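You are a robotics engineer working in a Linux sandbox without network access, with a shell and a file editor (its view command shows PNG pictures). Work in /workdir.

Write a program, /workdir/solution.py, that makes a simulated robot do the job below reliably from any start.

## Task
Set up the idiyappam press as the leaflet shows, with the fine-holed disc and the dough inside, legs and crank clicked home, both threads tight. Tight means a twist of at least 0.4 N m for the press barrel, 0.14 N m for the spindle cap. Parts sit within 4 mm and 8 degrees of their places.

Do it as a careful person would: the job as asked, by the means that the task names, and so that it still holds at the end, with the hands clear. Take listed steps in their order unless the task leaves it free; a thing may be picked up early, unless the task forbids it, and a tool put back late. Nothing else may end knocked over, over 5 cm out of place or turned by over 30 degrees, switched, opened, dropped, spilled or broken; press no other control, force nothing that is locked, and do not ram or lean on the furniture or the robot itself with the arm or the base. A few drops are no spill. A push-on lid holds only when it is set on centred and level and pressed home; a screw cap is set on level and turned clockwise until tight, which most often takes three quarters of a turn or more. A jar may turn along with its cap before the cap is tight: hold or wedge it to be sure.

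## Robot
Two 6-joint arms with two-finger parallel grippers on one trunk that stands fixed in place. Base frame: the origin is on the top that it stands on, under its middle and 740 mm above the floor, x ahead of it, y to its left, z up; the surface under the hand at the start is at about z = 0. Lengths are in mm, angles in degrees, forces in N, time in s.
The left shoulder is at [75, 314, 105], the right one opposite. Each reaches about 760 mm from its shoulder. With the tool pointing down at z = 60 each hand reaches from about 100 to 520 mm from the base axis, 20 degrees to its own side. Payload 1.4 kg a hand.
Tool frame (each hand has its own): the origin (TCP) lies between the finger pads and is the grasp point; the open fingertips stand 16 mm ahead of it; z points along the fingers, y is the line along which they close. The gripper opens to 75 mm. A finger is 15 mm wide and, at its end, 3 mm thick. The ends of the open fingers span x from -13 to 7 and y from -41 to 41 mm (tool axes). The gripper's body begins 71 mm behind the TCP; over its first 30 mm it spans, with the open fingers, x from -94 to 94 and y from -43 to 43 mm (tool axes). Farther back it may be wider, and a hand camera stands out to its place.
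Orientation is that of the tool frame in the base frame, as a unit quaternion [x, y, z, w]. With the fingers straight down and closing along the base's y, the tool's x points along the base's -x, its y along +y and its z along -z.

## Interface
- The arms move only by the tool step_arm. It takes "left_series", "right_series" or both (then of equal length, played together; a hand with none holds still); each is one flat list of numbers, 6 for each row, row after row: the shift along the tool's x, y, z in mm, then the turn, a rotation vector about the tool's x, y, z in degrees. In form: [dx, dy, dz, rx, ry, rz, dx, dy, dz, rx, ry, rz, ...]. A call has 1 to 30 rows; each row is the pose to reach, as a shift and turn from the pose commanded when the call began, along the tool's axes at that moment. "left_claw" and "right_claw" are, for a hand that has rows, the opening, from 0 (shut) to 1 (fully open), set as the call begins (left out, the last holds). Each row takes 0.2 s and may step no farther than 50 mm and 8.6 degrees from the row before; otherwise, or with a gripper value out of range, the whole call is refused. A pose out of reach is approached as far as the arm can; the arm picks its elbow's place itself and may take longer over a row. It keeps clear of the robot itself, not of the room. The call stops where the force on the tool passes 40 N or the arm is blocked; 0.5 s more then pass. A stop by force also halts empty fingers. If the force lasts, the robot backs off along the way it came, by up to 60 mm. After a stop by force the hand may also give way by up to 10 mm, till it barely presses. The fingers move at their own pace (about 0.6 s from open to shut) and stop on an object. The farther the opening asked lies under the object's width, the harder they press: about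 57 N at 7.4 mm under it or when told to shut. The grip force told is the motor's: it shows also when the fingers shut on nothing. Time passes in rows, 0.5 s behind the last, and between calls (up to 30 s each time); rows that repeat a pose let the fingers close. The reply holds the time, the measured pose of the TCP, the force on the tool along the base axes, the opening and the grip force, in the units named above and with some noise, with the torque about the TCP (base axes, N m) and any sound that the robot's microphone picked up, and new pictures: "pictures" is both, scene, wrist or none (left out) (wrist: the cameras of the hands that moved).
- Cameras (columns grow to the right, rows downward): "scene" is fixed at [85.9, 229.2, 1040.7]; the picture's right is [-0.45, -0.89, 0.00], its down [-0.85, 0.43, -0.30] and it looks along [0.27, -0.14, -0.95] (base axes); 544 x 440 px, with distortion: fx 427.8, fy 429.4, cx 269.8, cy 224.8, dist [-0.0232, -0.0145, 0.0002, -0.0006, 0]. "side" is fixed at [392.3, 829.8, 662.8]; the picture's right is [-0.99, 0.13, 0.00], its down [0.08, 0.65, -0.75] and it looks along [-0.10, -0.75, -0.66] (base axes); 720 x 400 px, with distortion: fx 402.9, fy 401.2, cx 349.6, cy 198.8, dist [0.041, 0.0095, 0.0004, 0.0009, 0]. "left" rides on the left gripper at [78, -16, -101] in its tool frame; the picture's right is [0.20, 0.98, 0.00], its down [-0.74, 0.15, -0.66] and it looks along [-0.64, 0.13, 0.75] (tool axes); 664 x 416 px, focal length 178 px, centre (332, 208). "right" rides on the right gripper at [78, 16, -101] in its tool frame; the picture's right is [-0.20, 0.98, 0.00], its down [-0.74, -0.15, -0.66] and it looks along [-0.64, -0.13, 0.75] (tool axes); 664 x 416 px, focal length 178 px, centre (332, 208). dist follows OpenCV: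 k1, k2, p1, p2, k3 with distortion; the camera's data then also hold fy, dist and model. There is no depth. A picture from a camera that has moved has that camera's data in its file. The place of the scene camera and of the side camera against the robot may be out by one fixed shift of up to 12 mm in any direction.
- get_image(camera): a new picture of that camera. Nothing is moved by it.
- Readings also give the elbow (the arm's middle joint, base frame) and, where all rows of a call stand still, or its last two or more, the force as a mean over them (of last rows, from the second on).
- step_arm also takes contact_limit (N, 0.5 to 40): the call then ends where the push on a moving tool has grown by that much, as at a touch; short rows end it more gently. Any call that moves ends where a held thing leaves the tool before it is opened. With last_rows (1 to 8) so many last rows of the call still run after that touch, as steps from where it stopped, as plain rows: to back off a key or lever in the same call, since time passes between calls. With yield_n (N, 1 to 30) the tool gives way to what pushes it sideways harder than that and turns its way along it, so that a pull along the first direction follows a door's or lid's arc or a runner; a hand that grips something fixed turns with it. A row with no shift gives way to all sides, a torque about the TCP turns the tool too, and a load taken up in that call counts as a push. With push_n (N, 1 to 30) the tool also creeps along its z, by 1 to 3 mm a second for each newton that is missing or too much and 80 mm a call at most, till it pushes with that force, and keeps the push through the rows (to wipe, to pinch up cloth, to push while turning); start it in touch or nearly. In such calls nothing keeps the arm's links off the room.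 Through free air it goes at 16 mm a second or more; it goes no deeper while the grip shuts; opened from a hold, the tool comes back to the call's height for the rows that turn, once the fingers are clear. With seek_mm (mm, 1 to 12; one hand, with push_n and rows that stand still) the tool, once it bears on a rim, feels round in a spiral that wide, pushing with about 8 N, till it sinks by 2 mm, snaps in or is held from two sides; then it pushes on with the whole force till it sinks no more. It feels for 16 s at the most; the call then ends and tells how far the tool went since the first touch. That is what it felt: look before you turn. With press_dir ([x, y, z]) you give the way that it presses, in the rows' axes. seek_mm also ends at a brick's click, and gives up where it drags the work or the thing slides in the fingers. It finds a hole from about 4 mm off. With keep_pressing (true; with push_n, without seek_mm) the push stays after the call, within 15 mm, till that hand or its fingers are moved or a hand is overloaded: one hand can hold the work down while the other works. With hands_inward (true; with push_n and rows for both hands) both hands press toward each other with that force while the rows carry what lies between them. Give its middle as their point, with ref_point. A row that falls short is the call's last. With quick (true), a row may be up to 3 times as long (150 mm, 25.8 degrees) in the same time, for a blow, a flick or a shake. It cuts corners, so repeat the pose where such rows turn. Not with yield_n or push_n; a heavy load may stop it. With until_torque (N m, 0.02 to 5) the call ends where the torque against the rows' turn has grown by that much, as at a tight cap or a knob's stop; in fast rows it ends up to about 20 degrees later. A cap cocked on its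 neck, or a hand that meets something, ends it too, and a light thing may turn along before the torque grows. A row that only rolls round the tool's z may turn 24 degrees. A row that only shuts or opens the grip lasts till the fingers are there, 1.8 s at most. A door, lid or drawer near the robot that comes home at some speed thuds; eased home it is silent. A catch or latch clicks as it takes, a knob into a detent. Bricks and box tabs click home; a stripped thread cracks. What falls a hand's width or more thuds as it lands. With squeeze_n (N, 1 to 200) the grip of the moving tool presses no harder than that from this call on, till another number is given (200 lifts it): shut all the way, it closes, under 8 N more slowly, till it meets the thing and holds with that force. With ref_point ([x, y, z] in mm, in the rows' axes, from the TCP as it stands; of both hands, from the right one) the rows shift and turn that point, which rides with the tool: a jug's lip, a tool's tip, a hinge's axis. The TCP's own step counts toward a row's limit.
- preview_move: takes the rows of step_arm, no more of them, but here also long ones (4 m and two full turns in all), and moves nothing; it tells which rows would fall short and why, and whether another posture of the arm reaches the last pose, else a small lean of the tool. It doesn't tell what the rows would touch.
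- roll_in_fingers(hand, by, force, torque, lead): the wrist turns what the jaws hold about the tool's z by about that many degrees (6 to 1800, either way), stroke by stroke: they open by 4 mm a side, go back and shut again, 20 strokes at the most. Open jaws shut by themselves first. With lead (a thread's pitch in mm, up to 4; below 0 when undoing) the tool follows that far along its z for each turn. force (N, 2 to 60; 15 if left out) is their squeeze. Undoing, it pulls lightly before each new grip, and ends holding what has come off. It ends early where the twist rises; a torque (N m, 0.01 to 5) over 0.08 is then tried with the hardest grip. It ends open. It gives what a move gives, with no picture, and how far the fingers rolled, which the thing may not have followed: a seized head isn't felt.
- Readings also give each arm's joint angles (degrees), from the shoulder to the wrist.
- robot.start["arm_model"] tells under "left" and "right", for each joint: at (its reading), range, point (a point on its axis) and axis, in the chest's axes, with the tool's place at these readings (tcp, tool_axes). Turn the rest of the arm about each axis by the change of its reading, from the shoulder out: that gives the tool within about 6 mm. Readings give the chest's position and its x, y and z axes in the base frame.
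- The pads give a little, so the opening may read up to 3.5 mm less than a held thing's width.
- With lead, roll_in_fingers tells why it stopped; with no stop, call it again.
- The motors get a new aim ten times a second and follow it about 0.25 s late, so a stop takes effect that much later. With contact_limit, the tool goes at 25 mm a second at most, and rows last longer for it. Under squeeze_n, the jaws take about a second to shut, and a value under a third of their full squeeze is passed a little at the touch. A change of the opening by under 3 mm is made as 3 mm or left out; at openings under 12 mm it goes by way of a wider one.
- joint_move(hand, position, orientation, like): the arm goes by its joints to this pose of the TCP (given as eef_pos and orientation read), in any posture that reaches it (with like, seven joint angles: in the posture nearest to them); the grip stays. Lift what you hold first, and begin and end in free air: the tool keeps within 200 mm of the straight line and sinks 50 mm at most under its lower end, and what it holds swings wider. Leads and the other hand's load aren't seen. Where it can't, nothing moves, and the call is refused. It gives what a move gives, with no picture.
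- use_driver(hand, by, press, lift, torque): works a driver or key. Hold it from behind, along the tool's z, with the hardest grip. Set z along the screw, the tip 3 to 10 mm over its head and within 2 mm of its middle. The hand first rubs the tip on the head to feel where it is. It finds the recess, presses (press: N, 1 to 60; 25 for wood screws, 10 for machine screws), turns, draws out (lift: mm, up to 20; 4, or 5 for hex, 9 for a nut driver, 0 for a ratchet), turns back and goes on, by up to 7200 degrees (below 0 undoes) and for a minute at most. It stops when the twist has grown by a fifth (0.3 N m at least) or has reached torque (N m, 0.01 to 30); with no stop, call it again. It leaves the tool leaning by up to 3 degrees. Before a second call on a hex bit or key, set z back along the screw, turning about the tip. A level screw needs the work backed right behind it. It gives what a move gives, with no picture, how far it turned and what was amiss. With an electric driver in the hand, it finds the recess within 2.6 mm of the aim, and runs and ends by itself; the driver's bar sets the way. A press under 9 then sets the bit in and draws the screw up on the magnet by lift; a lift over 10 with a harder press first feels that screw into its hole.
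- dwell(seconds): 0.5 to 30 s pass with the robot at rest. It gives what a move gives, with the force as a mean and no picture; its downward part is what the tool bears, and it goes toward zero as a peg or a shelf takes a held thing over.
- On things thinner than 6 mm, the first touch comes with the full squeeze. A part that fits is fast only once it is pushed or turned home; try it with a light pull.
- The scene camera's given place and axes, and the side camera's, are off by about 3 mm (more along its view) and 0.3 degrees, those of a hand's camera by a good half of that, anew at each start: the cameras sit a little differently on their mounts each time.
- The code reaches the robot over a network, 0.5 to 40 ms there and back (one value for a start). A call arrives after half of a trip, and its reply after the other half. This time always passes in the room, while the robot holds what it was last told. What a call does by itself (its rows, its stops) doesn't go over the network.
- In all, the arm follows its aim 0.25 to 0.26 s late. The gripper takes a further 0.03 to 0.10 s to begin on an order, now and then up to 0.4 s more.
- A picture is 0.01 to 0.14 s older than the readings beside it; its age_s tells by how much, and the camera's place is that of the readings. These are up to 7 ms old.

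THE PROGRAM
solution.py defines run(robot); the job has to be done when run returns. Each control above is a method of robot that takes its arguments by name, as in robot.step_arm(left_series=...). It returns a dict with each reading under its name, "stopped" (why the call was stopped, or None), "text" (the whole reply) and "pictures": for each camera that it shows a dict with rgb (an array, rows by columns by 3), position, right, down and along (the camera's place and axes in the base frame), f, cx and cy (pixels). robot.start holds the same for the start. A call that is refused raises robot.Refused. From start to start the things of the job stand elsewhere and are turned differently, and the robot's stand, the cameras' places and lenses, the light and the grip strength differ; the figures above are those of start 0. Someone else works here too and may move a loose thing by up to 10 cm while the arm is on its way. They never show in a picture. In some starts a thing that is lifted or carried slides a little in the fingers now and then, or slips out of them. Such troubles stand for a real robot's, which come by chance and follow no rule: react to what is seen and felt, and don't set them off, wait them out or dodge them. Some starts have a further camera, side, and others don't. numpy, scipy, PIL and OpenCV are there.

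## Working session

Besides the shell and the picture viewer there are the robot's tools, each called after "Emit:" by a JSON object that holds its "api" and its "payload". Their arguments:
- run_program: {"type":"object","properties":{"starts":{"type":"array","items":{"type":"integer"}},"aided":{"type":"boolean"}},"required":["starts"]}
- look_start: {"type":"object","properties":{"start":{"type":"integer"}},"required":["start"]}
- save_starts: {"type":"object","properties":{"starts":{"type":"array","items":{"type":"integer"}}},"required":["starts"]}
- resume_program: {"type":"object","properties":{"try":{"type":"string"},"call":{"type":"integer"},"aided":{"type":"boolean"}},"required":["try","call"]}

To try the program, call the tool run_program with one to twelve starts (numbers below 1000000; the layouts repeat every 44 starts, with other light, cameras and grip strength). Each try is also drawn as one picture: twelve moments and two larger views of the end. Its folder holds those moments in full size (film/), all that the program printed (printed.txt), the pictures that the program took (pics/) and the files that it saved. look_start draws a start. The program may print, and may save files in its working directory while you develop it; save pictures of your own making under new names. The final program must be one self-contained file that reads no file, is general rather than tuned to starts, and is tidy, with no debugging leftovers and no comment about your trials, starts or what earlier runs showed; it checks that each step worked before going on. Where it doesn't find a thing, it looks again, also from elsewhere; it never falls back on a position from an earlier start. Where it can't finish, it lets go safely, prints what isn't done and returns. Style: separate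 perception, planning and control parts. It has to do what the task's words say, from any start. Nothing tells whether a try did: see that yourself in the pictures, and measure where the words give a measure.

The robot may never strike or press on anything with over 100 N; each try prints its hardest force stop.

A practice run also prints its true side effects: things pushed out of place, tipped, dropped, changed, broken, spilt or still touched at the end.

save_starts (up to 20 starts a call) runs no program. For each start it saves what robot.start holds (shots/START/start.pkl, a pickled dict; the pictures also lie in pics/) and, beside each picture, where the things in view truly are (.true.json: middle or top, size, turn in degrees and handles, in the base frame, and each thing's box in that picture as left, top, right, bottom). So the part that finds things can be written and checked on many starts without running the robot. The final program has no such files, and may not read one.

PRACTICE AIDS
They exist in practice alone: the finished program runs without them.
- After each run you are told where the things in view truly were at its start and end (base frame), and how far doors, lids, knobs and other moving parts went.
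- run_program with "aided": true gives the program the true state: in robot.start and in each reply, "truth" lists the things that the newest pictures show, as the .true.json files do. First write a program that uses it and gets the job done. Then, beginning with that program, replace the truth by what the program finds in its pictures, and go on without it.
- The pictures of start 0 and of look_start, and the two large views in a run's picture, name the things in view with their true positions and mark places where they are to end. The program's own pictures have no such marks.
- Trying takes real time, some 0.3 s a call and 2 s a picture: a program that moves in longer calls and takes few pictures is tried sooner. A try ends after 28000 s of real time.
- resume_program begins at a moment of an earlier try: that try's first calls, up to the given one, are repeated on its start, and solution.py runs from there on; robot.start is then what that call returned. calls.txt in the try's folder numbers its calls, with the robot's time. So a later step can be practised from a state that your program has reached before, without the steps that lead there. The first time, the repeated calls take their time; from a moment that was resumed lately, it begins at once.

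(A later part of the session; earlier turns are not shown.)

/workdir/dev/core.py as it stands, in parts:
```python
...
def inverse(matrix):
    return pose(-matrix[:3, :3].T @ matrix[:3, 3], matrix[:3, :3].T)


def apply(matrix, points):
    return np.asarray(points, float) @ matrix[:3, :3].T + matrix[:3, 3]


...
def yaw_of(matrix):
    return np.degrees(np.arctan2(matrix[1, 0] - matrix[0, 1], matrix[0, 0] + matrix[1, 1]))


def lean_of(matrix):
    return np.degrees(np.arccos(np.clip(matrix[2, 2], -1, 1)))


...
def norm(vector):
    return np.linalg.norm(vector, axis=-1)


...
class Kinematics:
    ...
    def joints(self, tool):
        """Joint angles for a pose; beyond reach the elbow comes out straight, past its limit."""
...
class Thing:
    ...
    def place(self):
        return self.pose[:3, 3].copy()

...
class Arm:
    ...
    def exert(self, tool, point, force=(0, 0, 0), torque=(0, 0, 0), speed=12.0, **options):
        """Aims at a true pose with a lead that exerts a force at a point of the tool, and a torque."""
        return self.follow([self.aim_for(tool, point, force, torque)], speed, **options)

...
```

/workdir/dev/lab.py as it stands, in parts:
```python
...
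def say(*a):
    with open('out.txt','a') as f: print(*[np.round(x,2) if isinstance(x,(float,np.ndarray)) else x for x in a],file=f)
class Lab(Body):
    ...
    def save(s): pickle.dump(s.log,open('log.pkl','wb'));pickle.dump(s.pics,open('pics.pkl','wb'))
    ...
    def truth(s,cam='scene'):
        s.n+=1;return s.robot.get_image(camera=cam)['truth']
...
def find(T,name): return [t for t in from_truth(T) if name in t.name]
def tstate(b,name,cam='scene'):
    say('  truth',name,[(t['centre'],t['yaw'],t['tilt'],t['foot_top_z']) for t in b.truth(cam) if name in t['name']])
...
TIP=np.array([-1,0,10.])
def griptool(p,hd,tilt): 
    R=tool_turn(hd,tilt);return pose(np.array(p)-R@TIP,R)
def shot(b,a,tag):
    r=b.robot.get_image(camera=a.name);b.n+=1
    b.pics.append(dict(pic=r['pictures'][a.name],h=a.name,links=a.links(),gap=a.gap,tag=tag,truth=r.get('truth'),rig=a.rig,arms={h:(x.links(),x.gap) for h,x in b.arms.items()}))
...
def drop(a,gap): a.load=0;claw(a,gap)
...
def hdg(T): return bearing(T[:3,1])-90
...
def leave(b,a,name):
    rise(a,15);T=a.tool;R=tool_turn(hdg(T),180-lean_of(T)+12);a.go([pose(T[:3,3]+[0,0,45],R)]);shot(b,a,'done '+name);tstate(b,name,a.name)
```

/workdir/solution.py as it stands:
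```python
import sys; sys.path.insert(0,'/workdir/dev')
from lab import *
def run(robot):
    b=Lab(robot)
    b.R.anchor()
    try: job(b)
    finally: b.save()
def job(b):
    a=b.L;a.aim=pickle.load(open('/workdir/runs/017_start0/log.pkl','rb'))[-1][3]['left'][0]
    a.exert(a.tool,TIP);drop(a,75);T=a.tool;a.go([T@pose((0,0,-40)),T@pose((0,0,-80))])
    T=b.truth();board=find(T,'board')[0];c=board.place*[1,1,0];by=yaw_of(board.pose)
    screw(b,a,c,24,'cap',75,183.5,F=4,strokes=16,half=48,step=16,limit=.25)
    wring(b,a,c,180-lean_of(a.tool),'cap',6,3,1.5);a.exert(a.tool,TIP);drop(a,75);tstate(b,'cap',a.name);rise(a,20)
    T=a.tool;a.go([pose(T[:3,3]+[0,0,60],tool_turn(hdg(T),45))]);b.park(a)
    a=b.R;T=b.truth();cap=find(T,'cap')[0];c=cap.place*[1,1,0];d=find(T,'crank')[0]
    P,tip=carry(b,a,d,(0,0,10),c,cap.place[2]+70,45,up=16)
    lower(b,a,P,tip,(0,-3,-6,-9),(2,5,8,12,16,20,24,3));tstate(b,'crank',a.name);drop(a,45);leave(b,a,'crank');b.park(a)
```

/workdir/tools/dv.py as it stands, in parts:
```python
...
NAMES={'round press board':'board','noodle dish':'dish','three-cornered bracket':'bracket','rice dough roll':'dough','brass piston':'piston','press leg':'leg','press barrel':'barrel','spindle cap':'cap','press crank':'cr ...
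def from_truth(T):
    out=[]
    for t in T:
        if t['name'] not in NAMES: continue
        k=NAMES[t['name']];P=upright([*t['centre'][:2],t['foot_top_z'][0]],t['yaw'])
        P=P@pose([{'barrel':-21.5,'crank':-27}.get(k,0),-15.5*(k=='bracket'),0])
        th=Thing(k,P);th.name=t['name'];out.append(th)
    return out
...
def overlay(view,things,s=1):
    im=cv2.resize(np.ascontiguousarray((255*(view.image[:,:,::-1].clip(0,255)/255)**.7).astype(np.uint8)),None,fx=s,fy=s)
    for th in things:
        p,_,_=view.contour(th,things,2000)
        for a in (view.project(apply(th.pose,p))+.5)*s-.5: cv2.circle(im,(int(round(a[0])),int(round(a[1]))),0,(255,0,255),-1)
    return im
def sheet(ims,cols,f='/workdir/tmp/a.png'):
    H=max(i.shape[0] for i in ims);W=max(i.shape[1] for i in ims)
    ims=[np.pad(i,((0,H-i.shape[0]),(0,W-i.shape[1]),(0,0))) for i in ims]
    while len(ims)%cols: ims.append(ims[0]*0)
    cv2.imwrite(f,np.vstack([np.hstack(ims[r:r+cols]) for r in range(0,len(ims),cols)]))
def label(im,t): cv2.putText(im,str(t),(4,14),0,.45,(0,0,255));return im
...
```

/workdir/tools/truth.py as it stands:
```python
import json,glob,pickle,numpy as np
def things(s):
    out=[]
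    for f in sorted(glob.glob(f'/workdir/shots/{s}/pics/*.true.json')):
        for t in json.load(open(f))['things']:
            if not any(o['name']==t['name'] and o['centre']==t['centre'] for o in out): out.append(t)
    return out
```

```bash
cd /workdir; cat dev/base2.py; ls shots/0 shots/0/pics runs/004_start0 | head -60; cat shots/0/pics/*scene.true.json | head -c 3000
```

```text
from base1 import *
sys.path.insert(0,'/workdir/tools')
from kinfit import grav,frames
from sfm import camR
CAL0={'right':(np.array([-2.68,.3,-.46,2.23,-1.9,-2.33]),np.array([-.8,-1.58,2.06,.1,.04,.05])),
      'left':(np.array([-2.08,.13,.06,-3.52,-.94,-1.45]),np.array([-3.07,-.17,.79,-.07,.1,.01]))}
COMP=np.array([0,.04,.03,.25,.4,0]); BACK=np.array([-.15,0,0,0,-.09,-.05])
def ortho(R):
    u,s,vt=np.linalg.svd(R);return u@vt
MOUNT={'left':(np.array([78,-15.89,-102.26]),ortho(np.array([[0.2035,0.9791,0.0007],[-0.7393,0.1541,-0.6555],[-0.6419,0.1329,0.7552]]).T)),
       'right':(np.array([78.25,16.55,-99.7]),ortho(np.array([[-0.2022,0.9794,0.0008],[-0.7397,-0.1522,-0.6555],[-0.6419,-0.1331,0.7552]]).T))}
def trueq(h,q,lag): return q+CAL0[h][0]+COMP*grav(h,q)+BACK*np.tanh(lag/.15)
def truecam(h,p,R):
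    m=CAL0[h][1]; return p+R@(MOUNT[h][0]+m[:3]),R@mat(m[3:])@MOUNT[h][1]
def picpose(pic):
    h=pic['cam'];tR=camR(pic)@MOUNT[h][1].T;q=ik(h,np.array(pic['position'])-tR@MOUNT[h][0],tR)
    return truecam(h,*fk(h,trueq(h,q,ik(h,*pic['cmd'][h])-q)))
def proj(c,Rc,X):
    Y=(np.atleast_2d(X)-c)@Rc; return Y[:,:2]/Y[:,2:].clip(min=1e-3)*177.5+[331.5,207.5]
def virtual(pic,X,half=60,s=6,up=(0,0,1),pose=None):
    """upright virtual view centred on X; s px per mm"""
    c,Rc=pose or picpose(pic);X=np.array(X,float);z=X-c;D=np.linalg.norm(z);z/=D
    x=np.cross(z,up);x/=np.linalg.norm(x);y=np.cross(z,x)
    g=(np.arange(2*half*s)-half*s)/s;u,v=np.meshgrid(g,g)
    P=X+u[...,None]*x+v[...,None]*y
    uv=proj(c,Rc,P.reshape(-1,3)).reshape(*u.shape,2).astype(np.float32)
    return cv2.remap(np.ascontiguousarray(pic['rgb'][:,:,::-1]),uv[...,0],uv[...,1],cv2.INTER_CUBIC)
def spheres(h,q):
    O,A,p,R=frames(h,q)
    S=[(p+R@v,r) for v,r in (([-3,38,5],14),([-3,-38,5],14),([-20,45,-25],22),([-20,-45,-25],22),([-40,50,-60],32),([-40,-50,-60],32),([-44,0,-85],48),([-44,0,-130],40),([85,0,-108],32),([30,0,-110],20))]
    S+=[(O[4],50),(O[3],50)]+[(O[2]+(O[3]-O[2])*t,42) for t in (0,.25,.5,.75)]
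    return np.array([s[0] for s in S]),np.array([s[1] for s in S])
def observer(h,X,az,el,D,qo,rng,zmin=100,n=6000):
    """pose whose camera sees X from azimuth az, elevation el at about D"""
    o='left' if h=='right' else 'right';So,ro=spheres(o,qo);best=None
    X=np.array(X,float)
    for i in range(n):
        a,e,d=az+rng.normal(0,10),el+rng.normal(0,6),D*rng.uniform(.9,1.5)
        c=X+d*(rz(a)@ry(-e)@[1,0,0])
        R=rz(a+180+rng.uniform(-65,65))@ry(-rng.uniform(0,70))@rx(rng.normal(0,10))@DOWN
        p=c-R@MOUNT[h][0]
        u,v=proj(c,R@MOUNT[h][1],X)[0]
        if not(70<u<594 and 60<v<300) or (abs(u-332)<190 and v>105): continue
        if margin(h,p,R)<7: continue
        S,r=spheres(h,ik(h,p,R))
        if (S[:,2]-r).min()<zmin or (S[:,0]+r-(480+.73*S[:,2])).max()>0: continue
        cl=(np.linalg.norm(S[:,None]-So,axis=2)-r[:,None]-ro).min()
        cl=min(cl,(np.linalg.norm(S-X,axis=1)-r).min()-35)
        if cl<15: continue
        sc=abs(a-az)/10+abs(e-el)/8+(d/D-1)*8
        if best is None or sc<best[0]: best=(sc,p,R)
    return best and best[1:]
SLIP=np.array([.2,.55,.4,.3,.3,.3])
class Bot2(Bot):
    def qm(s,h):
        q=ik(h,*s.pose(h)); return s.q(h) if q is None else 0.5*(q+s.q(h))
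    def true(s,h):
        q=s.qm(h);return fk(h,trueq(h,q,ik(h,*s.cmd[h])-q))
    def aim(s,h,p,R):
        q=ik(h,np.array(p,float),R);return fk(h,q-CAL0[h][0]-COMP*grav(h,q))
    def tjoint(s,h,p,R,**kw): return s.joint(h,*s.aim(h,p,R),**kw)
    def tline(s,h,p,R,**kw): return s.line(h,*s.aim(h,p,R),**kw)
    def fine(s,h,p,tol=.7,ztol=2,n=8,pt=(0,0,0)):
        for i in range(n+1):
            tp,tR=s.true(h);tp=tp+tR@pt;e=np.array(p)-tp
            if (np.hypot(*e[:2])<tol and abs(e[2])<ztol) or i==n: break
            q=s.qm(h);O,A,_,_=frames(h,q)
            J=np.radians(np.cross(A[:3],tp-O[:3]).T)
            d=np.linalg.solve(J,e*[1,1,1 if abs(e[2])>ztol/2 else 0])
            qc=ik(h,*s.cmd[h])
            for j in range(3):
                if np.linalg.norm(J[:,j]*d[j]*[1,1,tol/ztol])<tol*.5: continue
                new=q[j]+d[j]+np.sign(d[j])*SLIP[j]
                if (new-qc[j])*np.sign(d[j])<.08: new=qc[j]+np.sign(d[j])*max(.08,abs(d[j])*.6)
                qc[j]=new
            s.rows(h,[fk(h,qc)])
        s.say('  fine',i,e)
        return e
    def say(s,*a):
        with open('out.txt','a') as f: print(*a,file=f)
    def claw(s,h,gap,n=4,**kw):
        r=s.rows(h,[s.cmd[h]]*n,**{h+'_claw':gap/75},**kw);s.say('  claw',gap,r[h+'_finger_gap'],r[h+'_grasp_force']);return r
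    def extra(s,r):
        s.say('   >',r['stopped'],[l for l in r['text'].split('\n') if not l.startswith(('left_','right_','chest','clock')) and 'joints allow' not in l])
    def tru(s,name,cam='scene'):
        t=[(t['centre'],t['yaw'],t['tilt']) for t in s.look(cam,'truth')['truth'] if name in t['name']];s.say('  truth',name,t);return t
PARK={'left':([250,420,200],tool(32,20)),'right':([250,-420,200],tool(-32,20))}
runs/004_start0:
calls.txt
film
film.png
log.pkl
pics
printed.txt
sfm.pkl
solution.py

shots/0:
pics
start.pkl

shots/0/pics:
000_left.json
000_left.png
000_left.true.json
000_right.json
000_right.png
000_right.true.json
000_scene.json
000_scene.png
000_scene.true.json
000_side.json
000_side.png
000_side.true.json
{"time_s": 0.0, "things": [{"name": "round press board", "centre": [360.0, 74.0, 10.0], "size": [164.0, 164.0, 20.0], "yaw": -86.0, "tilt": 0, "foot_top_z": [0.0, 20.0], "box": [244, 196, 309, 261]}, {"name": "noodle dish", "centre": [302.0, 459.0, 14.0], "size": [96.0, 96.0, 19.0], "yaw": -96.0, "tilt": 0, "foot_top_z": [4.0, 23.0], "box": [123, 297, 162, 340]}, {"name": "three-cornered bracket", "centre": [291.0, 306.0, 15.0], "size": [131.0, 117.0, 21.0], "yaw": -96.0, "tilt": 0, "foot_top_z": [4.0, 25.0], "box": [182, 272, 236, 326]}, {"name": "fine-holed disc", "centre": [254.0, -168.0, 16.0], "size": [47.0, 47.0, 4.0], "yaw": -98.0, "tilt": 0, "foot_top_z": [14.0, 18.0], "box": [371, 214, 390, 232]}, {"name": "rice dough roll", "centre": [355.0, -92.0, 31.0], "size": [38.0, 38.0, 54.0], "yaw": -98.0, "tilt": 0, "foot_top_z": [4.0, 58.0], "box": [327, 190, 345, 210]}, {"name": "brass piston", "centre": [339.0, -169.0, 16.0], "size": [40.0, 40.0, 24.0], "yaw": -98.0, "tilt": 0, "foot_top_z": [4.0, 28.0], "box": [356, 188, 371, 203]}, {"name":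 "press leg", "centre": [441.0, 464.0, 54.0], "size": [19.0, 19.0, 94.0], "yaw": -96.0, "tilt": 0, "foot_top_z": [7.0, 101.0], "box": [104, 257, 122, 271]}, {"name": "press leg", "centre": [435.0, 410.0, 54.0], "size": [19.0, 19.0, 94.0], "yaw": -96.0, "tilt": 0, "foot_top_z": [7.0, 101.0], "box": [128, 250, 143, 263]}, {"name": "press leg", "centre": [430.0, 355.0, 54.0], "size": [19.0, 19.0, 94.0], "yaw": -96.0, "tilt": 0, "foot_top_z": [7.0, 101.0], "box": [151, 242, 165, 256]}, {"name": "press barrel", "centre": [436.0, -128.0, 44.0], "size": [90.0, 47.0, 80.0], "yaw": -98.0, "tilt": 0, "foot_top_z": [4.0, 84.0], "box": [315, 152, 351, 183]}, {"name": "spindle cap", "centre": [420.0, -241.0, 39.0], "size": [58.0, 58.0, 70.0], "yaw": -98.0, "tilt": 0, "foot_top_z": [4.0, 74.0], "box": [360, 146, 383, 170]}, {"name": "press crank", "centre": [325.0, -275.0, 23.0], "size": [76.0, 22.0, 38.0], "yaw": -98.0, "tilt": 0, "foot_top_z": [4.0, 42.0], "box": [387, 172, 418, 191]}, {"name": "dark tray", "centre": [340.0, -199.0, 7.0], "size": [300.0, 270.0, 14.0], "yaw": -98.0, "tilt": 0, "foot_top_z": [0.0, 14.0], "box": [303, 131, 446, 256]}, {"name": "slotted disc", "centre": [243.0, -247.0, 16.0], "size": [47.0, 47.0, 4.0], "yaw": -98.0, "tilt": 0, "foot_top_z": [14.0, 18.0], "box": [400, 205, 419, 222]}, {"name": "dark tray", "centre": [333.0, 370.0, 10.0], "size": [300.0, 270.0, 20.0], "yaw": -96.0, "tilt": 0, "foot_top_z": [0.0, 20.0], "box": [99, 221, 247, 353]}, {"name": "star-holed disc", "centre": [264.0, -88.0, 16.0], "size": [47.0, 47.0, 4.0], "yaw": -98.0, "tilt": 0, "foot_top_z": [14.0, 18.0], "box": [341, 224, 361, 242]}]}
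```

View /workdir/start0/pics/000_scene.png

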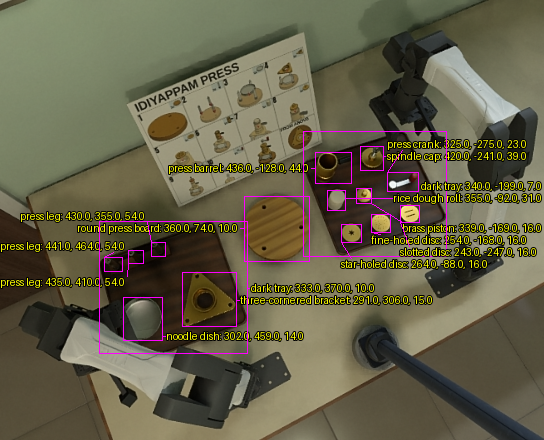

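```bash
cd /workdir; export OMP_NUM_THREADS=1; cat > tmp/l.py <<'E'
import sys; sys.path.insert(0,'/workdir/tools')
from dv import *
import truth
for s in range(20):
    T=truth.things(s);th=from_truth(T)
    b=[t for t in th if t.kind=='board'][0]
    trays=sorted([t for t in th if t.kind=='tray'],key=lambda t:-t.place[1])
    print(s,'board',b.place[:2],round(yaw_of(b.pose)),'trays',[(t.place[:2],round(yaw_of(t.pose))) for t in trays],[t['name'] for t in T if t['name'] not in NAMES])
    if s<6:
      for t in th:
        if t.kind in('board','tray'):continue
        tr=min(trays,key=lambda r:norm(r.place-t.place));L=inverse(tr.pose)@t.pose
        print('     ',t.name,L[:3,3].round(0),round(yaw_of(L)),end=';')
      print()
ims=[label(cv2.imread(f'shots/{s}/pics/000_scene.png'),s) for s in range(12)]
sheet(ims,3)
E
python tmp/l.py
```

```text
0 board [360.  74.] -86 trays [(array([333., 370.]), -96), (array([ 340., -199.]), -98)] []
      noodle dish [-85. -40.   4.] 0;      three-cornered bracket [ 68. -51.   4.] 0;      fine-holed disc [-19. -89.  14.] 0;      rice dough roll [-108.   -0.    4.] 0;      brass piston [-30.  -5.   4.] 0;      press leg [-105.   98.    7.] 0;      press leg [-50.  97.   7.] 0;      press leg [ 5. 98.  7.] 0;      press barrel [-105.   85.    4.] 0;      spindle cap [30. 85.  4.] 0;      press crank [50. -4.  4.] 0;      slotted disc [ 61. -89.  14.] 0;      star-holed disc [-99. -91.  14.] 0;
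1 board [365. 161.] -95 trays [(array([348., 453.]), -92), (array([ 358., -111.]), -90)] []
      noodle dish [-85. -40.   4.] 0;      three-cornered bracket [ 68. -50.   4.] 0;      fine-holed disc [-20. -90.  14.] 0;      rice dough roll [-108.    1.    4.] 0;      brass piston [-30.  -5.   4.] 0;      press leg [-104.   97.    7.] 0;      press leg [-49.  98.   7.] 0;      press leg [ 6. 98.  7.] 0;      press barrel [-104.   85.    4.] 0;      spindle cap [31. 84.  4.] 0;      press crank [50. -6.  4.] 0;      slotted disc [ 60. -91.  14.] 0;      star-holed disc [-100.  -90.   14.] 0;
2 board [331. 168.] -96 trays [(array([343., 447.]), -85), (array([ 335., -102.]), -84)] []
      noodle dish [-85. -41.   4.] 0;      three-cornered bracket [ 68. -50.   4.] 0;      fine-holed disc [-20. -89.  14.] 0;      rice dough roll [-108.    1.    4.] 0;      brass piston [-30.  -4.   4.] 0;      press leg [-106.   97.    7.] 0;      press leg [-51.  97.   7.] 0;      press leg [ 5. 98.  7.] 0;      press barrel [-105.   86.    4.] 0;      spindle cap [30. 85.  4.] 0;      press crank [50. -5.  4.] 0;      slotted disc [ 60. -90.  14.] 0;      star-holed disc [-101.  -89.   14.] 0;
3 board [344. -40.] -92 trays [(array([361., 227.]), -92), (array([ 319., -303.]), -87)] []
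      noodle dish [-85. -40.   4.] 0;      three-cornered bracket [ 68. -49.   4.] 0;      fine-holed disc [-21. -90.  14.] 0;      rice dough roll [-108.   -0.    4.] 0;      brass piston [-30.  -5.   4.] 0;      press leg [-105.   97.    7.] 0;      press leg [-50.  97.   7.] 0;      press leg [ 5. 98.  7.] 0;      press barrel [-105.   84.    4.] 0;      spindle cap [29. 85.  4.] 0;      press crank [50. -5.  4.] 0;      slotted disc [ 59. -90.  14.] 0;      star-holed disc [-101.  -90.   14.] 0;
4 board [297. 121.] -89 trays [(array([287., 427.]), -96), (array([ 286., -149.]), -93)] ['press leaflet']
      noodle dish [-85. -39.   4.] 0;      three-cornered bracket [ 67. -51.   4.] 0;      fine-holed disc [-20. -90.  14.] 0;      rice dough roll [-108.    0.    4.] 0;      brass piston [-30.  -5.   4.] 0;      press leg [-105.   99.    7.] 0;      press leg [-50.  98.   7.] 0;      press leg [ 6. 98.  7.] 0;      press barrel [-105.   86.    4.] 0;      spindle cap [31. 85.  4.] 0;      press crank [50. -6.  4.] 0;      slotted disc [ 60. -90.  14.] 0;
5 board [ 328. -125.] -107 trays [(array([304., 175.]), -101), (array([ 359., -400.]), -87)] []
      noodle dish [-85. -41.   4.] 0;      three-cornered bracket [ 68. -50.   4.] 0;      fine-holed disc [-20. -90.  14.] 0;      rice dough roll [-108.   -1.    4.] 0;      brass piston [-29.  -5.   4.] 0;      press leg [-105.   97.    7.] 0;      press leg [-50.  97.   7.] 0;      press leg [ 4. 98.  7.] 0;      press barrel [-105.   84.    4.] 0;      spindle cap [29. 85.  4.] 0;      press crank [51. -5.  4.] 0;      star-holed disc [-99. -91.  14.] 0;      slotted disc [ 60. -90.  14.] 0;
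6 board [271. 129.] -90 trays [(array([275., 415.]), -86), (array([ 292., -148.]), -81)] []
7 board [357. 170.] -90 trays [(array([340., 452.]), -81), (array([ 351., -106.]), -94)] []
8 board [364.  67.] -100 trays [(array([317., 356.]), -91), (array([ 363., -210.]), -91)] []
9 board [ 311. -114.] -85 trays [(array([337., 158.]), -93), (array([ 343., -401.]), -98)] []
10 board [ 323. -145.] -90 trays [(array([330., 165.]), -92), (array([ 331., -417.]), -97)] ['press leaflet']
11 board [308. 152.] -95 trays [(array([342., 442.]), -99), (array([ 365., -110.]), -91)] []
12 board [ 319. -146.] -90 trays [(array([356., 124.]), -92), (array([ 328., -409.]), -93)] ['press leaflet']
13 board [ 309. -125.] -88 trays [(array([354., 131.]), -90), (array([ 325., -402.]), -89)] []
14 board [332.  94.] -102 trays [(array([361., 373.]), -90), (array([ 318., -210.]), -96)] []
15 board [305. 164.] -84 trays [(array([337., 468.]), -78), (array([ 336., -112.]), -97)] ['press leaflet']
16 board [ 311. -115.] -97 trays [(array([314., 175.]), -97), (array([ 348., -402.]), -94)] []
17 board [337. 162.] -84 trays [(array([339., 428.]), -85), (array([ 335., -118.]), -89)] []
18 board [354. 161.] -76 trays [(array([325., 460.]), -100), (array([ 357., -117.]), -91)] []
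19 board [354.  89.] -88 trays [(array([296., 363.]), -98), (array([ 335., -213.]), -102)] []
```

View /workdir/tmp/a.png

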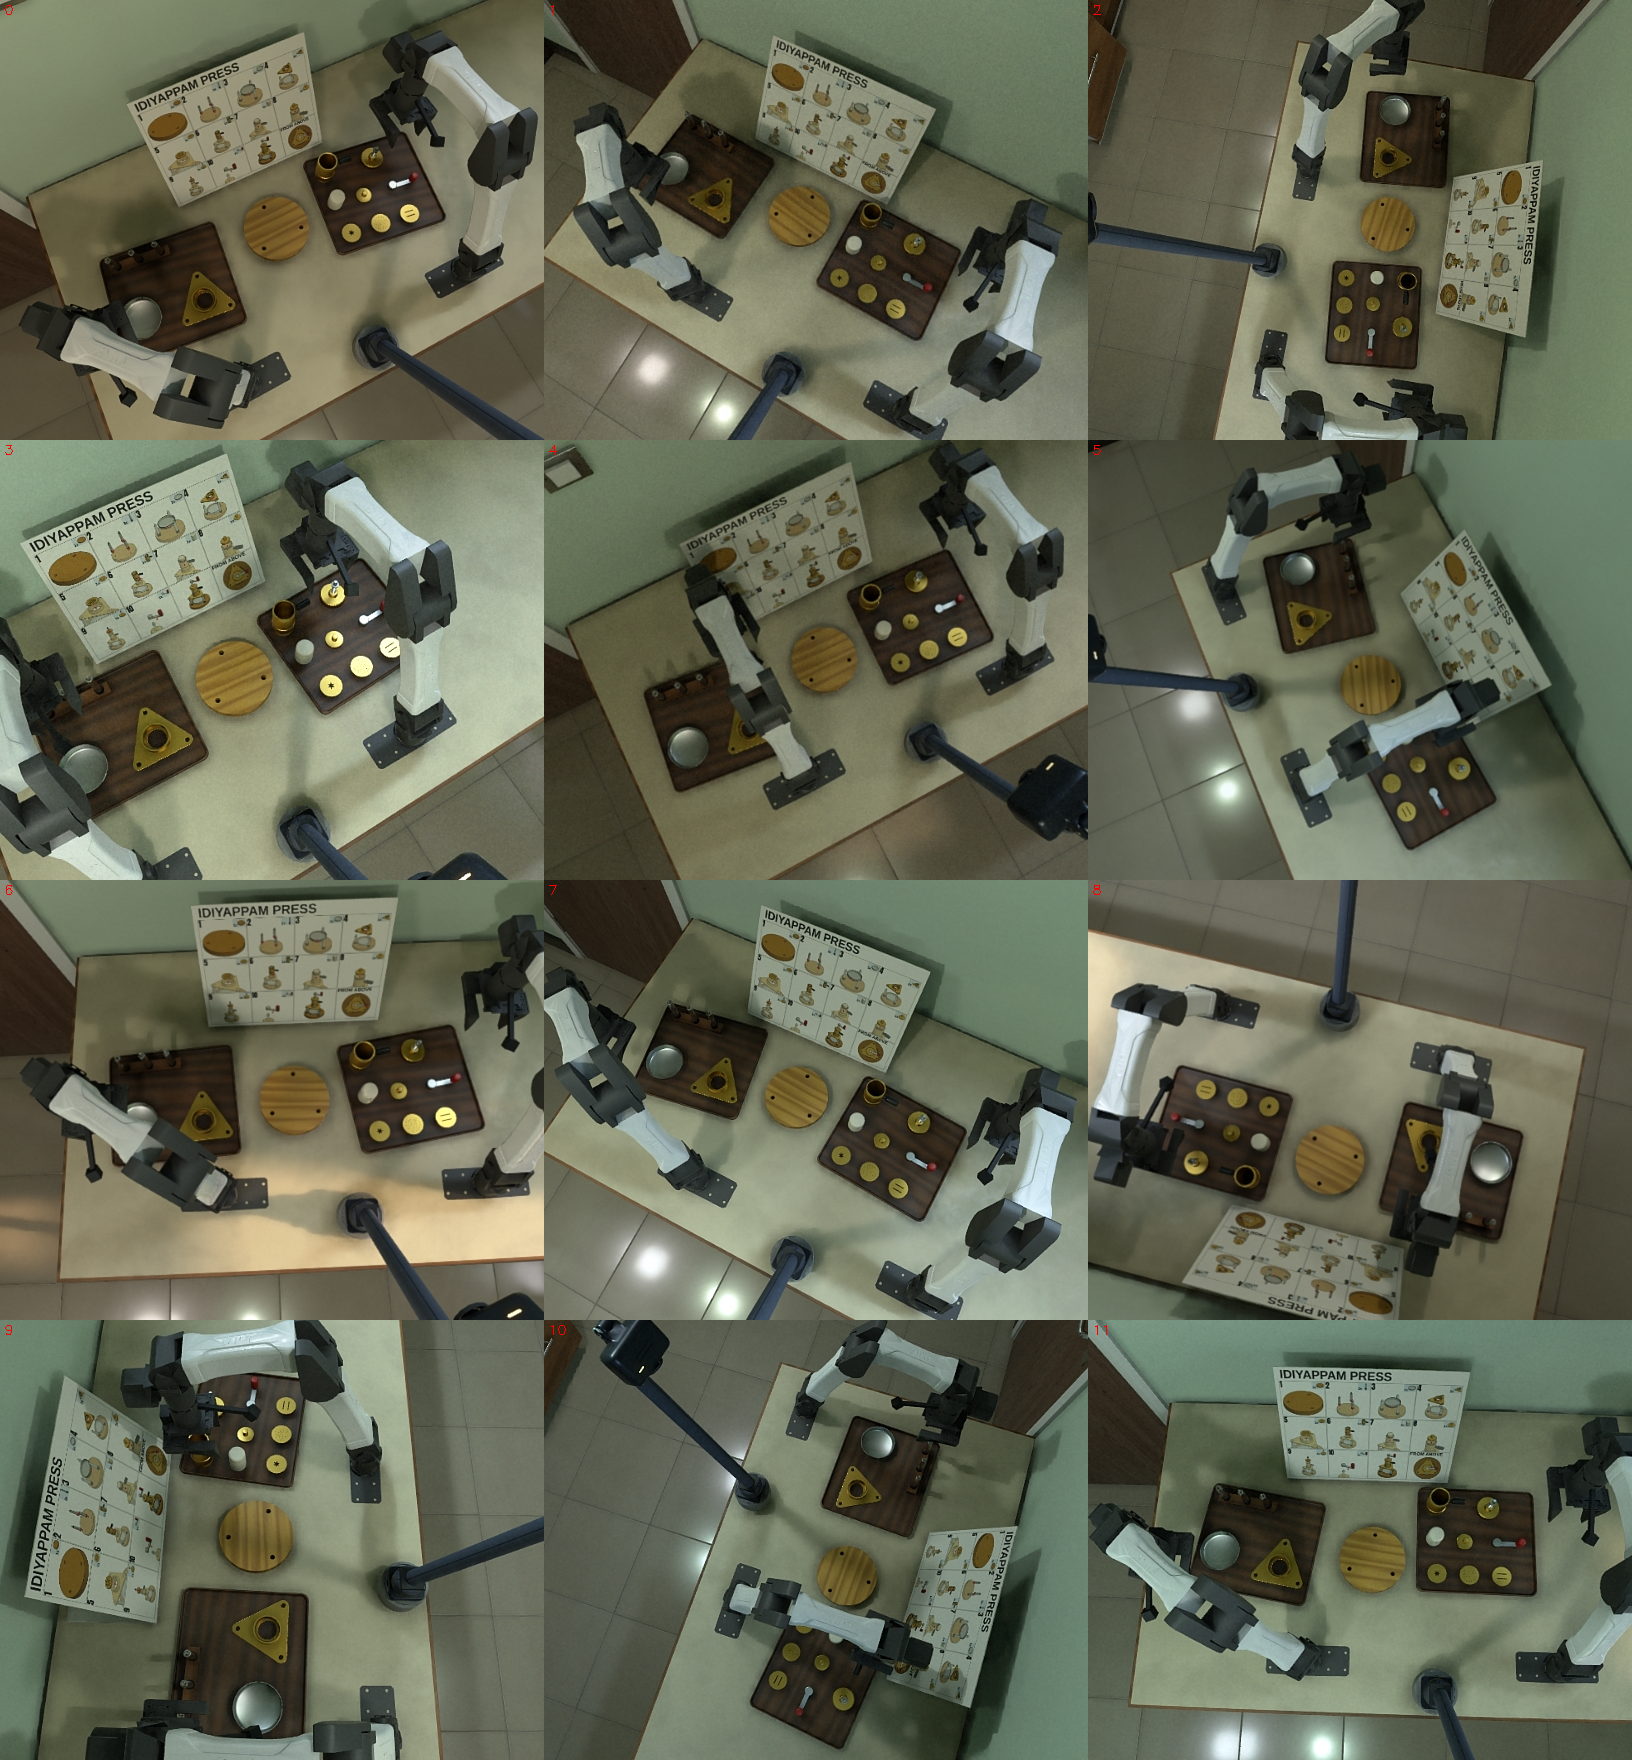

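```bash
cd /workdir; export OMP_NUM_THREADS=1; cat runs/004_start3/solution.py | head -40; cat > tmp/l.py <<'E'
import sys; sys.path.insert(0,'/workdir/tools')
from dv import *
ims=[]
for s in (0,3):
    rigs,V,things=pickle.load(open(f'tmp/cal{s}.pkl','rb'))
    for i in (3,20,38): ims.append(label(overlay(V[i],[]),f'{s} {i} {V[i].h} {V[i].joints.round()}'))
sheet(ims,3)
E
python tmp/l.py; cat runs/004_start0/calls.txt | tail -3; ls -la --time-style=full-iso runs/004_start0 runs/004_start3 | head -30
```

```text
import sys; sys.path.insert(0,'/workdir/dev')
from base1 import *
def run(robot):
    b=Bot(robot)
    T={t['name']:np.array(t['centre']) for t in robot.start['truth']}
    B=T['round press board']
    rng=np.random.default_rng(1)
    park={'left':([250,420,200],tool(32,20)),'right':([250,-420,200],tool(-32,20))}
    for h in park:
        p,R=b.pose(h); b.jm(h,p+[0,0,15],R)
        b.joint(h,*park[h])
    b.look('scene')
    for h,sg in (('right',-1),('left',1)):
        n=0
        while n<30:
            p=np.array([rng.uniform(300,450),B[1]+sg*rng.uniform(-60,330),rng.uniform(135,230)])
            yaw=heading(h,p)+rng.uniform(-50,50)
            if abs(yaw)>70: continue
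            t=mintilt(h,p,yaw,int(rng.uniform(-5,25)))
            if t is None or t>35: continue
            r=b.joint(h,p,tool(yaw,t)); pp,RR=b.pose(h)
            print(h,n,p,round(yaw),t,'err',pp-p,rv(RR@tool(yaw,t).T),'dq',b.q(h)-ik(h,p,tool(yaw,t)),r[h+'_contact_force'])
            b.look(h,'cal'); n+=1
        b.joint(h,*park[h])
    # one gripper seen by the other
    b.joint('left',[330,130,200],tool(-70,40))
    for yaw,t,claw in ((0,25,1),(0,25,0),(40,25,1),(80,25,1),(-20,25,1)):
        b.joint('right',[330,-40,150],tool(yaw,t),hold=4,right_claw=claw)
        b.look('left','grip'); b.look('right','grip'); b.look('side','grip')
    b.joint('left',*park['left'])
    # small steps
    b.joint('right',[360,0,150],tool(45,25))
    for ax in range(3):
        for sg in (1,-1):
            out=[]
            for i in range(8):
                p=b.cmd['right'][0].copy();p[ax]+=sg*1.0
                b.line('right',p); out.append(b.pose('right')[0]-[360,0,150])
            print(ax,sg,*out)
    b.save()
196 216.3 s step_arm
197 217.0 s step_arm
198 217.7 s step_arm
runs/004_start0:
total 63664
drwxr-xr-x  4 agent agent     4096 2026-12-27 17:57:36.937152536 +0000 .
drwxr-xr-x 20 agent agent     4096 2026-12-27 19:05:24.985347014 +0000 ..
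-rw-r--r--  1 agent agent     4039 1970-01-01 00:00:00.000000000 +0000 calls.txt
drwxr-xr-x  2 agent agent     4096 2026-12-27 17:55:59.265147867 +0000 film
-rw-r--r--  1 agent agent  1289034 1970-01-01 00:00:00.000000000 +0000 film.png
-rw-r--r--  1 agent agent 63802287 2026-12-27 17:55:50.557147451 +0000 log.pkl
drwxr-xr-x  2 agent agent     4096 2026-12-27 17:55:33.250866798 +0000 pics
-rw-r--r--  1 agent agent     8311 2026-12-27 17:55:50.445218449 +0000 printed.txt
-rw-r--r--  1 agent agent    56205 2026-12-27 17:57:36.942003891 +0000 sfm.pkl
-rw-r--r--  1 agent agent     1707 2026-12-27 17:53:59.310826016 +0000 solution.py

runs/004_start3:
total 63764
drwxr-xr-x  4 agent agent     4096 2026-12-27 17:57:47.205153027 +0000 .
drwxr-xr-x 20 agent agent     4096 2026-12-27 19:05:24.985347014 +0000 ..
-rw-r--r--  1 agent agent     4037 1970-01-01 00:00:00.000000000 +0000 calls.txt
drwxr-xr-x  2 agent agent     4096 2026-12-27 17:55:59.297147868 +0000 film
-rw-r--r--  1 agent agent  1389137 1970-01-01 00:00:00.000000000 +0000 film.png
-rw-r--r--  1 agent agent 63802625 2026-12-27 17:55:50.613147453 +0000 log.pkl
drwxr-xr-x  2 agent agent     4096 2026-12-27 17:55:33.051759411 +0000 pics
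-rw-r--r--  1 agent agent     8311 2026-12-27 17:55:50.498028368 +0000 printed.txt
-rw-r--r--  1 agent agent    54837 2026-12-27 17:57:47.207633168 +0000 sfm.pkl
-rw-r--r--  1 agent agent     1707 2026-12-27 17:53:58.711208413 +0000 solution.py
```

View /workdir/tmp/a.png

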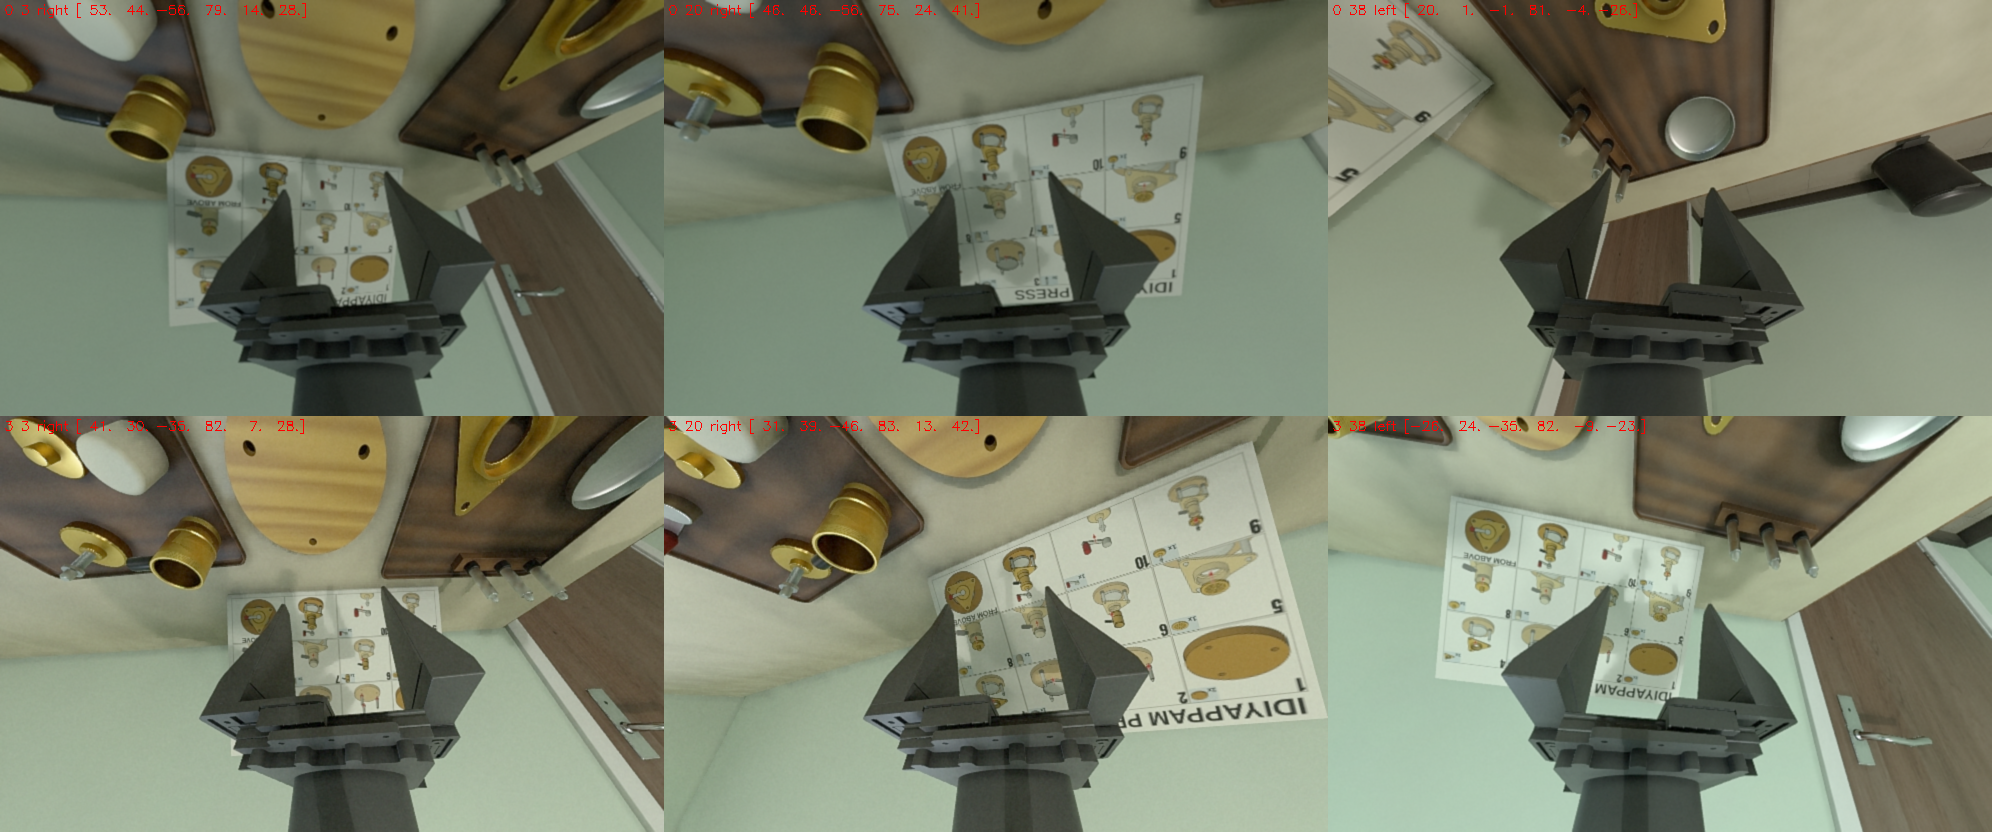

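```bash
cd /workdir; tail -32 runs/018_start0/out.txt | cut -c1-220; tail -22 runs/018_start0/calls.txt; python - <<'E'
import pickle
L=pickle.load(open('/workdir/runs/018_start0/log.pkl','rb'))
print(len(L))
for i,l in list(enumerate(L))[-20:]: print(i,l[0],l[1],l[2]['clock'],l[2]['right_contact_force'],l[3]['right'][1].round(1))
E
```

```text
  W 6 -3.0 -1.0 [  0.31   0.1  177.58] [2.08 0.99 1.89] [ 1.5 -2.   9.1] [-0.12 -0.07  0.29] 56.9 [-93.0, -45.0]
  W 6 -4.5 -2.4 [  0.25   0.06 177.6 ] [1.99 1.07 1.98] [ 1.8 -3.   8.9] [-0.14 -0.11  0.26] 56.9 [-93.0, -46.0]
  claw 75 74.9
  truth cap [([358.0, 75.0, 204.0], -46.0, 0, [169.0, 239.0])]
tilt 39
PICK press crank 159
  at [1.71 0.99 2.32]
  claw 0 20.5
  weigh [0.15 0.03 0.07] [ 0.01 -0.4   0.62  0.59  0.05  0.01]
  truth press crank [([326.0, -275.0, 96.0], -99.0, 1, [77.0, 115.0])]
  expect [ 333.47 -246.91   77.09] 0.66
  come 16 [ 0.88 -1.86  3.74] [ 0.45 -0.36  0.17] [ 0.17  0.37 -0.42 -0.18  0.23  0.3 ]
  come 10 [ 0.46 -0.61 -2.21] [-0.39  0.26  0.35] [ 0.25 -1.07  0.47 -1.15  0.22  0.35]
  come 4 [ 0.3   0.52 -1.13] [-0.33  0.27  0.42] [ 0.23 -1.77  1.61 -1.88  0.24  0.31]
  come 4 [0.01 0.52 0.06] [-0.03  0.    0.43] [ 0.19 -1.66  1.34 -1.7   0.2   0.29]
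  come 4 [0.27 0.4  0.84] [ 0.4  -0.33  0.41] [-0.17 -0.66 -0.35 -0.55  0.21  0.29]
  truth press crank [([371.0, 50.0, 263.0], -58.0, 0, [243.0, 282.0])]
  low 0 [1.14 2.09 2.91] [3.7 5.5 6.3]
  low -3 [ 1.4   1.93 -3.51] [2.8 6.3 4. ]
  low -6 [ 1.15  2.08 -3.63] [1.3 2.8 1.3]
  low -9 [ 1.09  1.86 -5.07] [-0.5 -0.7 -1.8]
  F 2 [ 1.51  1.54 -4.89] [-0.18  0.31  0.3 ] [-2.  -2.5 -5. ]
  F 5 [ 1.39  1.19 -8.58] [-0.63  0.77  0.18] [-0.6 -0.3  0.6]
  F 8 [ -0.6    1.74 -12.06] [-1.23  1.26  0.4 ] [-1.7 -2.1 -0.2]
  F 12 [ -0.91   0.69 -13.62] [-1.62  1.37  0.42] [3.  3.5 9.6]
  F 16 [ -2.66   0.65 -14.96] [-1.81  1.53  0.59] [ 1.5  0.2 11.7]
  F 20 [ -2.73   0.32 -16.13] [-2.07  1.7   0.54] [ 0.3  0.1 13.4]
  F 24 [ -3.25  -0.36 -18.82] [-2.49  2.08  0.67] [-2.5 -3.1 14.6]
  F 3 [  1.69   0.76 -11.2 ] [-1.26  0.86  0.12] [-0.3  1.1 -1. ]
  truth crank [([372.0, 51.0, 247.0], -58.0, 0, [228.0, 266.0])]
  claw 45 44.5
  truth crank [([372.0, 51.0, 247.0], -59.0, 0, [228.0, 266.0])]
803 1010.3 s step_arm
804 1010.3 s get_image
805 1010.3 s get_image
806 1011.3 s step_arm
807 1012.2 s step_arm
808 1013.1 s step_arm
809 1014.1 s step_arm
810 1015.2 s step_arm
811 1016.5 s step_arm
812 1017.9 s step_arm
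813 1019.2 s step_arm
814 1020.6 s step_arm
815 1021.9 s step_arm
816 1023.2 s step_arm
817 1026.4 s step_arm
818 1026.4 s get_image
819 1027.9 s step_arm
820 1029.3 s step_arm
821 1030.4 s step_arm
822 1030.4 s get_image
823 1030.5 s get_image
824 1035.4 s step_arm
182
162 step_arm {} 1007.5 [7.3, 7.6, 8.2] [ 52.6  28.4 -50.5  69.9   1.8   2.5]
163 step_arm {} 1008.4 [0.6, 1.6, 0.7] [ 52.7  27.3 -47.3  67.9   1.8   2.6]
164 step_arm {} 1009.3 [3.6, 3.5, 3.1] [ 52.8  26.7 -46.5  67.2   1.8   2.6]
165 step_arm {} 1010.3 [6.0, 9.0, 8.0] [ 52.5  25.9 -45.   66.1   1.8   2.6]
166 step_arm {} 1011.3 [3.7, 5.5, 6.3] [ 52.5  25.8 -44.3  65.3   1.8   2.6]
167 step_arm {} 1012.2 [2.8, 6.3, 4.0] [ 52.5  24.6 -40.8  63.    1.8   2.6]
168 step_arm {} 1013.1 [1.3, 2.8, 1.3] [ 52.5  24.4 -40.4  62.7   1.8   2.7]
169 step_arm {} 1014.1 [-0.5, -0.7, -1.8] [ 52.5  24.2 -39.8  62.4   1.8   2.7]
170 step_arm {} 1015.2 [-2.0, -2.5, -5.0] [ 52.6  26.  -43.   64.9   1.7   2.7]
171 step_arm {} 1016.5 [-0.6, -0.3, 0.6] [ 52.6  26.3 -42.9  65.1   1.7   2.8]
172 step_arm {} 1017.9 [-1.7, -2.1, -0.2] [ 52.7  26.7 -43.1  65.6   1.7   2.8]
173 step_arm {} 1019.2 [3.0, 3.5, 9.6] [ 52.7  26.8 -42.9  65.8   1.8   2.7]
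174 step_arm {} 1020.6 [1.5, 0.2, 11.7] [ 52.8  26.6 -42.4  65.7   1.8   2.7]
175 step_arm {} 1021.9 [0.3, 0.1, 13.4] [ 52.8  26.8 -42.6  66.    1.8   2.7]
176 step_arm {} 1023.2 [-2.5, -3.1, 14.6] [ 52.8  27.  -42.5  66.3   1.7   2.6]
177 step_arm {} 1026.4 [-0.3, 1.1, -1.0] [ 52.6  26.7 -43.2  65.5   2.    2.7]
178 step_arm {'right_claw': 0.6} 1027.9 [0.3, 1.3, 0.7] [ 52.6  26.6 -43.1  66.1   2.    2.7]
179 step_arm {} 1029.3 [-3.0, -5.0, -5.1] [ 52.6  29.8 -52.5  72.    2.    2.7]
180 step_arm {} 1030.4 [2.6, 3.2, 4.8] [ 52.6  19.5 -41.1  59.5   1.9   2.8]
181 step_arm {} 1035.4 [2.7, -0.1, 3.0] [-32.2 -16.8  10.8  73.7   1.7   0.9]
```

```bash
cd /workdir; cat > solution.py <<'E'
import sys; sys.path.insert(0,'/workdir/dev')
from lab import *
def run(robot):
    b=Lab(robot)
    try: job(b)
    finally: b.save()
def job(b):
    a=b.R;a.aim=pickle.load(open('/workdir/runs/018_start0/log.pkl','rb'))[176][3]['right'][0];a.load=.06
    T=b.truth(a.name);cap=find(T,'cap')[0];c=cap.place*[1,1,0];say(cap.place)
    hd=hdg(a.tool);tstate(b,'crank',a.name)
    for F in (20,24,28,32,36,40,44,3):
        a.exert(griptool(c+[0,0,237],hd,39),TIP,(0,0,-F),rest=3);say(F,apply(a.tool,TIP)-c,180-lean_of(a.tool),a.force,a.aim-a.joints);tstate(b,'crank',a.name)
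    shot(b,a,'pushed')
    for F in (-3,-6,-9,0):
        a.exert(a.tool,TIP,(0,0,-F),rest=3);say(F,apply(a.tool,TIP)-c,180-lean_of(a.tool),a.force,a.aim-a.joints);tstate(b,'crank',a.name)
    drop(a,45);leave(b,a,'crank')
E
```

```text
(no output)
```

Emit:
{"api": "resume_program", "payload": {"try": "018_start0", "call": 816, "aided": true}}

```text
start 0: the program crashed; ended at 1030 s after 9 calls; force stops 0; side effects: press crank is still touched; picture: runs/019_start0/film.png
truly, at the start (base frame, mm): round press board middle [360.0, 74.0, 10.0], turned -86.0 degrees; noodle dish middle [302.0, 459.0, 14.0], turned -96.0 degrees; three-cornered bracket middle [291.0, 306.0, 15.0], turned -96.0 degrees; fine-holed disc middle [254.0, -168.0, 16.0], turned -98.0 degrees; rice dough roll middle [355.0, -92.0, 31.0], turned -98.0 degrees; brass piston middle [339.0, -169.0, 16.0], turned -98.0 degrees; press leg middle [441.0, 464.0, 54.0], turned -96.0 degrees; press leg middle [435.0, 410.0, 54.0], turned -96.0 degrees; press leg middle [430.0, 355.0, 54.0], turned -96.0 degrees; press barrel middle [436.0, -128.0, 44.0], turned -98.0 degrees; spindle cap middle [420.0, -241.0, 39.0], turned -98.0 degrees; press crank middle [325.0, -275.0, 23.0], turned -98.0 degrees; dark tray middle [340.0, -199.0, 7.0], turned -98.0 degrees; slotted disc middle [243.0, -247.0, 16.0], turned -98.0 degrees; dark tray middle [333.0, 370.0, 10.0], turned -96.0 degrees; star-holed disc middle [264.0, -88.0, 16.0], turned -98.0 degrees
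truly, at the end (base frame, mm): round press board middle [359.0, 74.0, 10.0], turned -93.0 degrees; noodle dish middle [362.0, 73.0, 30.0], turned -165.0 degrees; three-cornered bracket middle [374.0, 74.0, 101.0], turned -93.0 degrees; press leg middle [331.0, 130.0, 54.0], turned -158.0 degrees; press leg middle [421.0, 72.0, 54.0], turned -150.0 degrees; press leg middle [325.0, 22.0, 54.0], turned -156.0 degrees; press barrel middle [369.0, 56.0, 140.0], turned -60.0 degrees; spindle cap middle [359.0, 75.0, 204.0], turned -46.0 degrees; press crank middle [374.0, 53.0, 247.0], turned -58.0 degrees; dark tray middle [333.0, 370.0, 10.0], turned -96.0 degrees; star-holed disc middle [264.0, -88.0, 16.0], turned -98.0 degrees; press leaflet middle [619.0, 62.0, 133.0], turned -90.0 degrees; dark tray middle [340.0, -199.0, 7.0], turned -98.0 degrees; slotted disc middle [243.0, -247.0, 16.0], turned -98.0 degrees
Traceback (most recent call last):
  File "solution.py", line 5, in run
    try: job(b)
         ~~~^^^
  File "solution.py", line 12, in job
    a.exert(griptool(c+[0,0,237],hd,39),TIP,(0,0,-F),rest=3);say(F,apply(a.tool,TIP)-c,180-lean_of(a.tool),a.force,a.aim-a.joints);tstate(b,'crank',a.name)
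    ~~~~~~~^^^^^^^^^^^^^^^^^^^^^^^^^^^^^^^^^^^^^^^^^^^^^^^^^
  File "/workdir/dev/core.py", line 715, in exert
    return self.follow([self.aim_for(tool, point, force, torque)], speed, **options)
           ~~~~~~~~~~~^^^^^^^^^^^^^^^^^^^^^^^^^^^^^^^^^^^^^^^^^^^^^^^^^^^^^^^^^^^^^^
  File "/workdir/dev/core.py", line 676, in follow
    return self.play(aims[1:] + aims[-1:] * rest, **options)
           ~~~~~~~~~^^^^^^^^^^^^^^^^^^^^^^^^^^^^^^^^^^^^^^^^
  File "/workdir/dev/core.py", line 653, in play
    raise Stopped(reply["stopped"] or "out of reach")
core.Stopped: stopped in row 5 (right hand): the arm was blocked; the commanded pose is now the measured one
```

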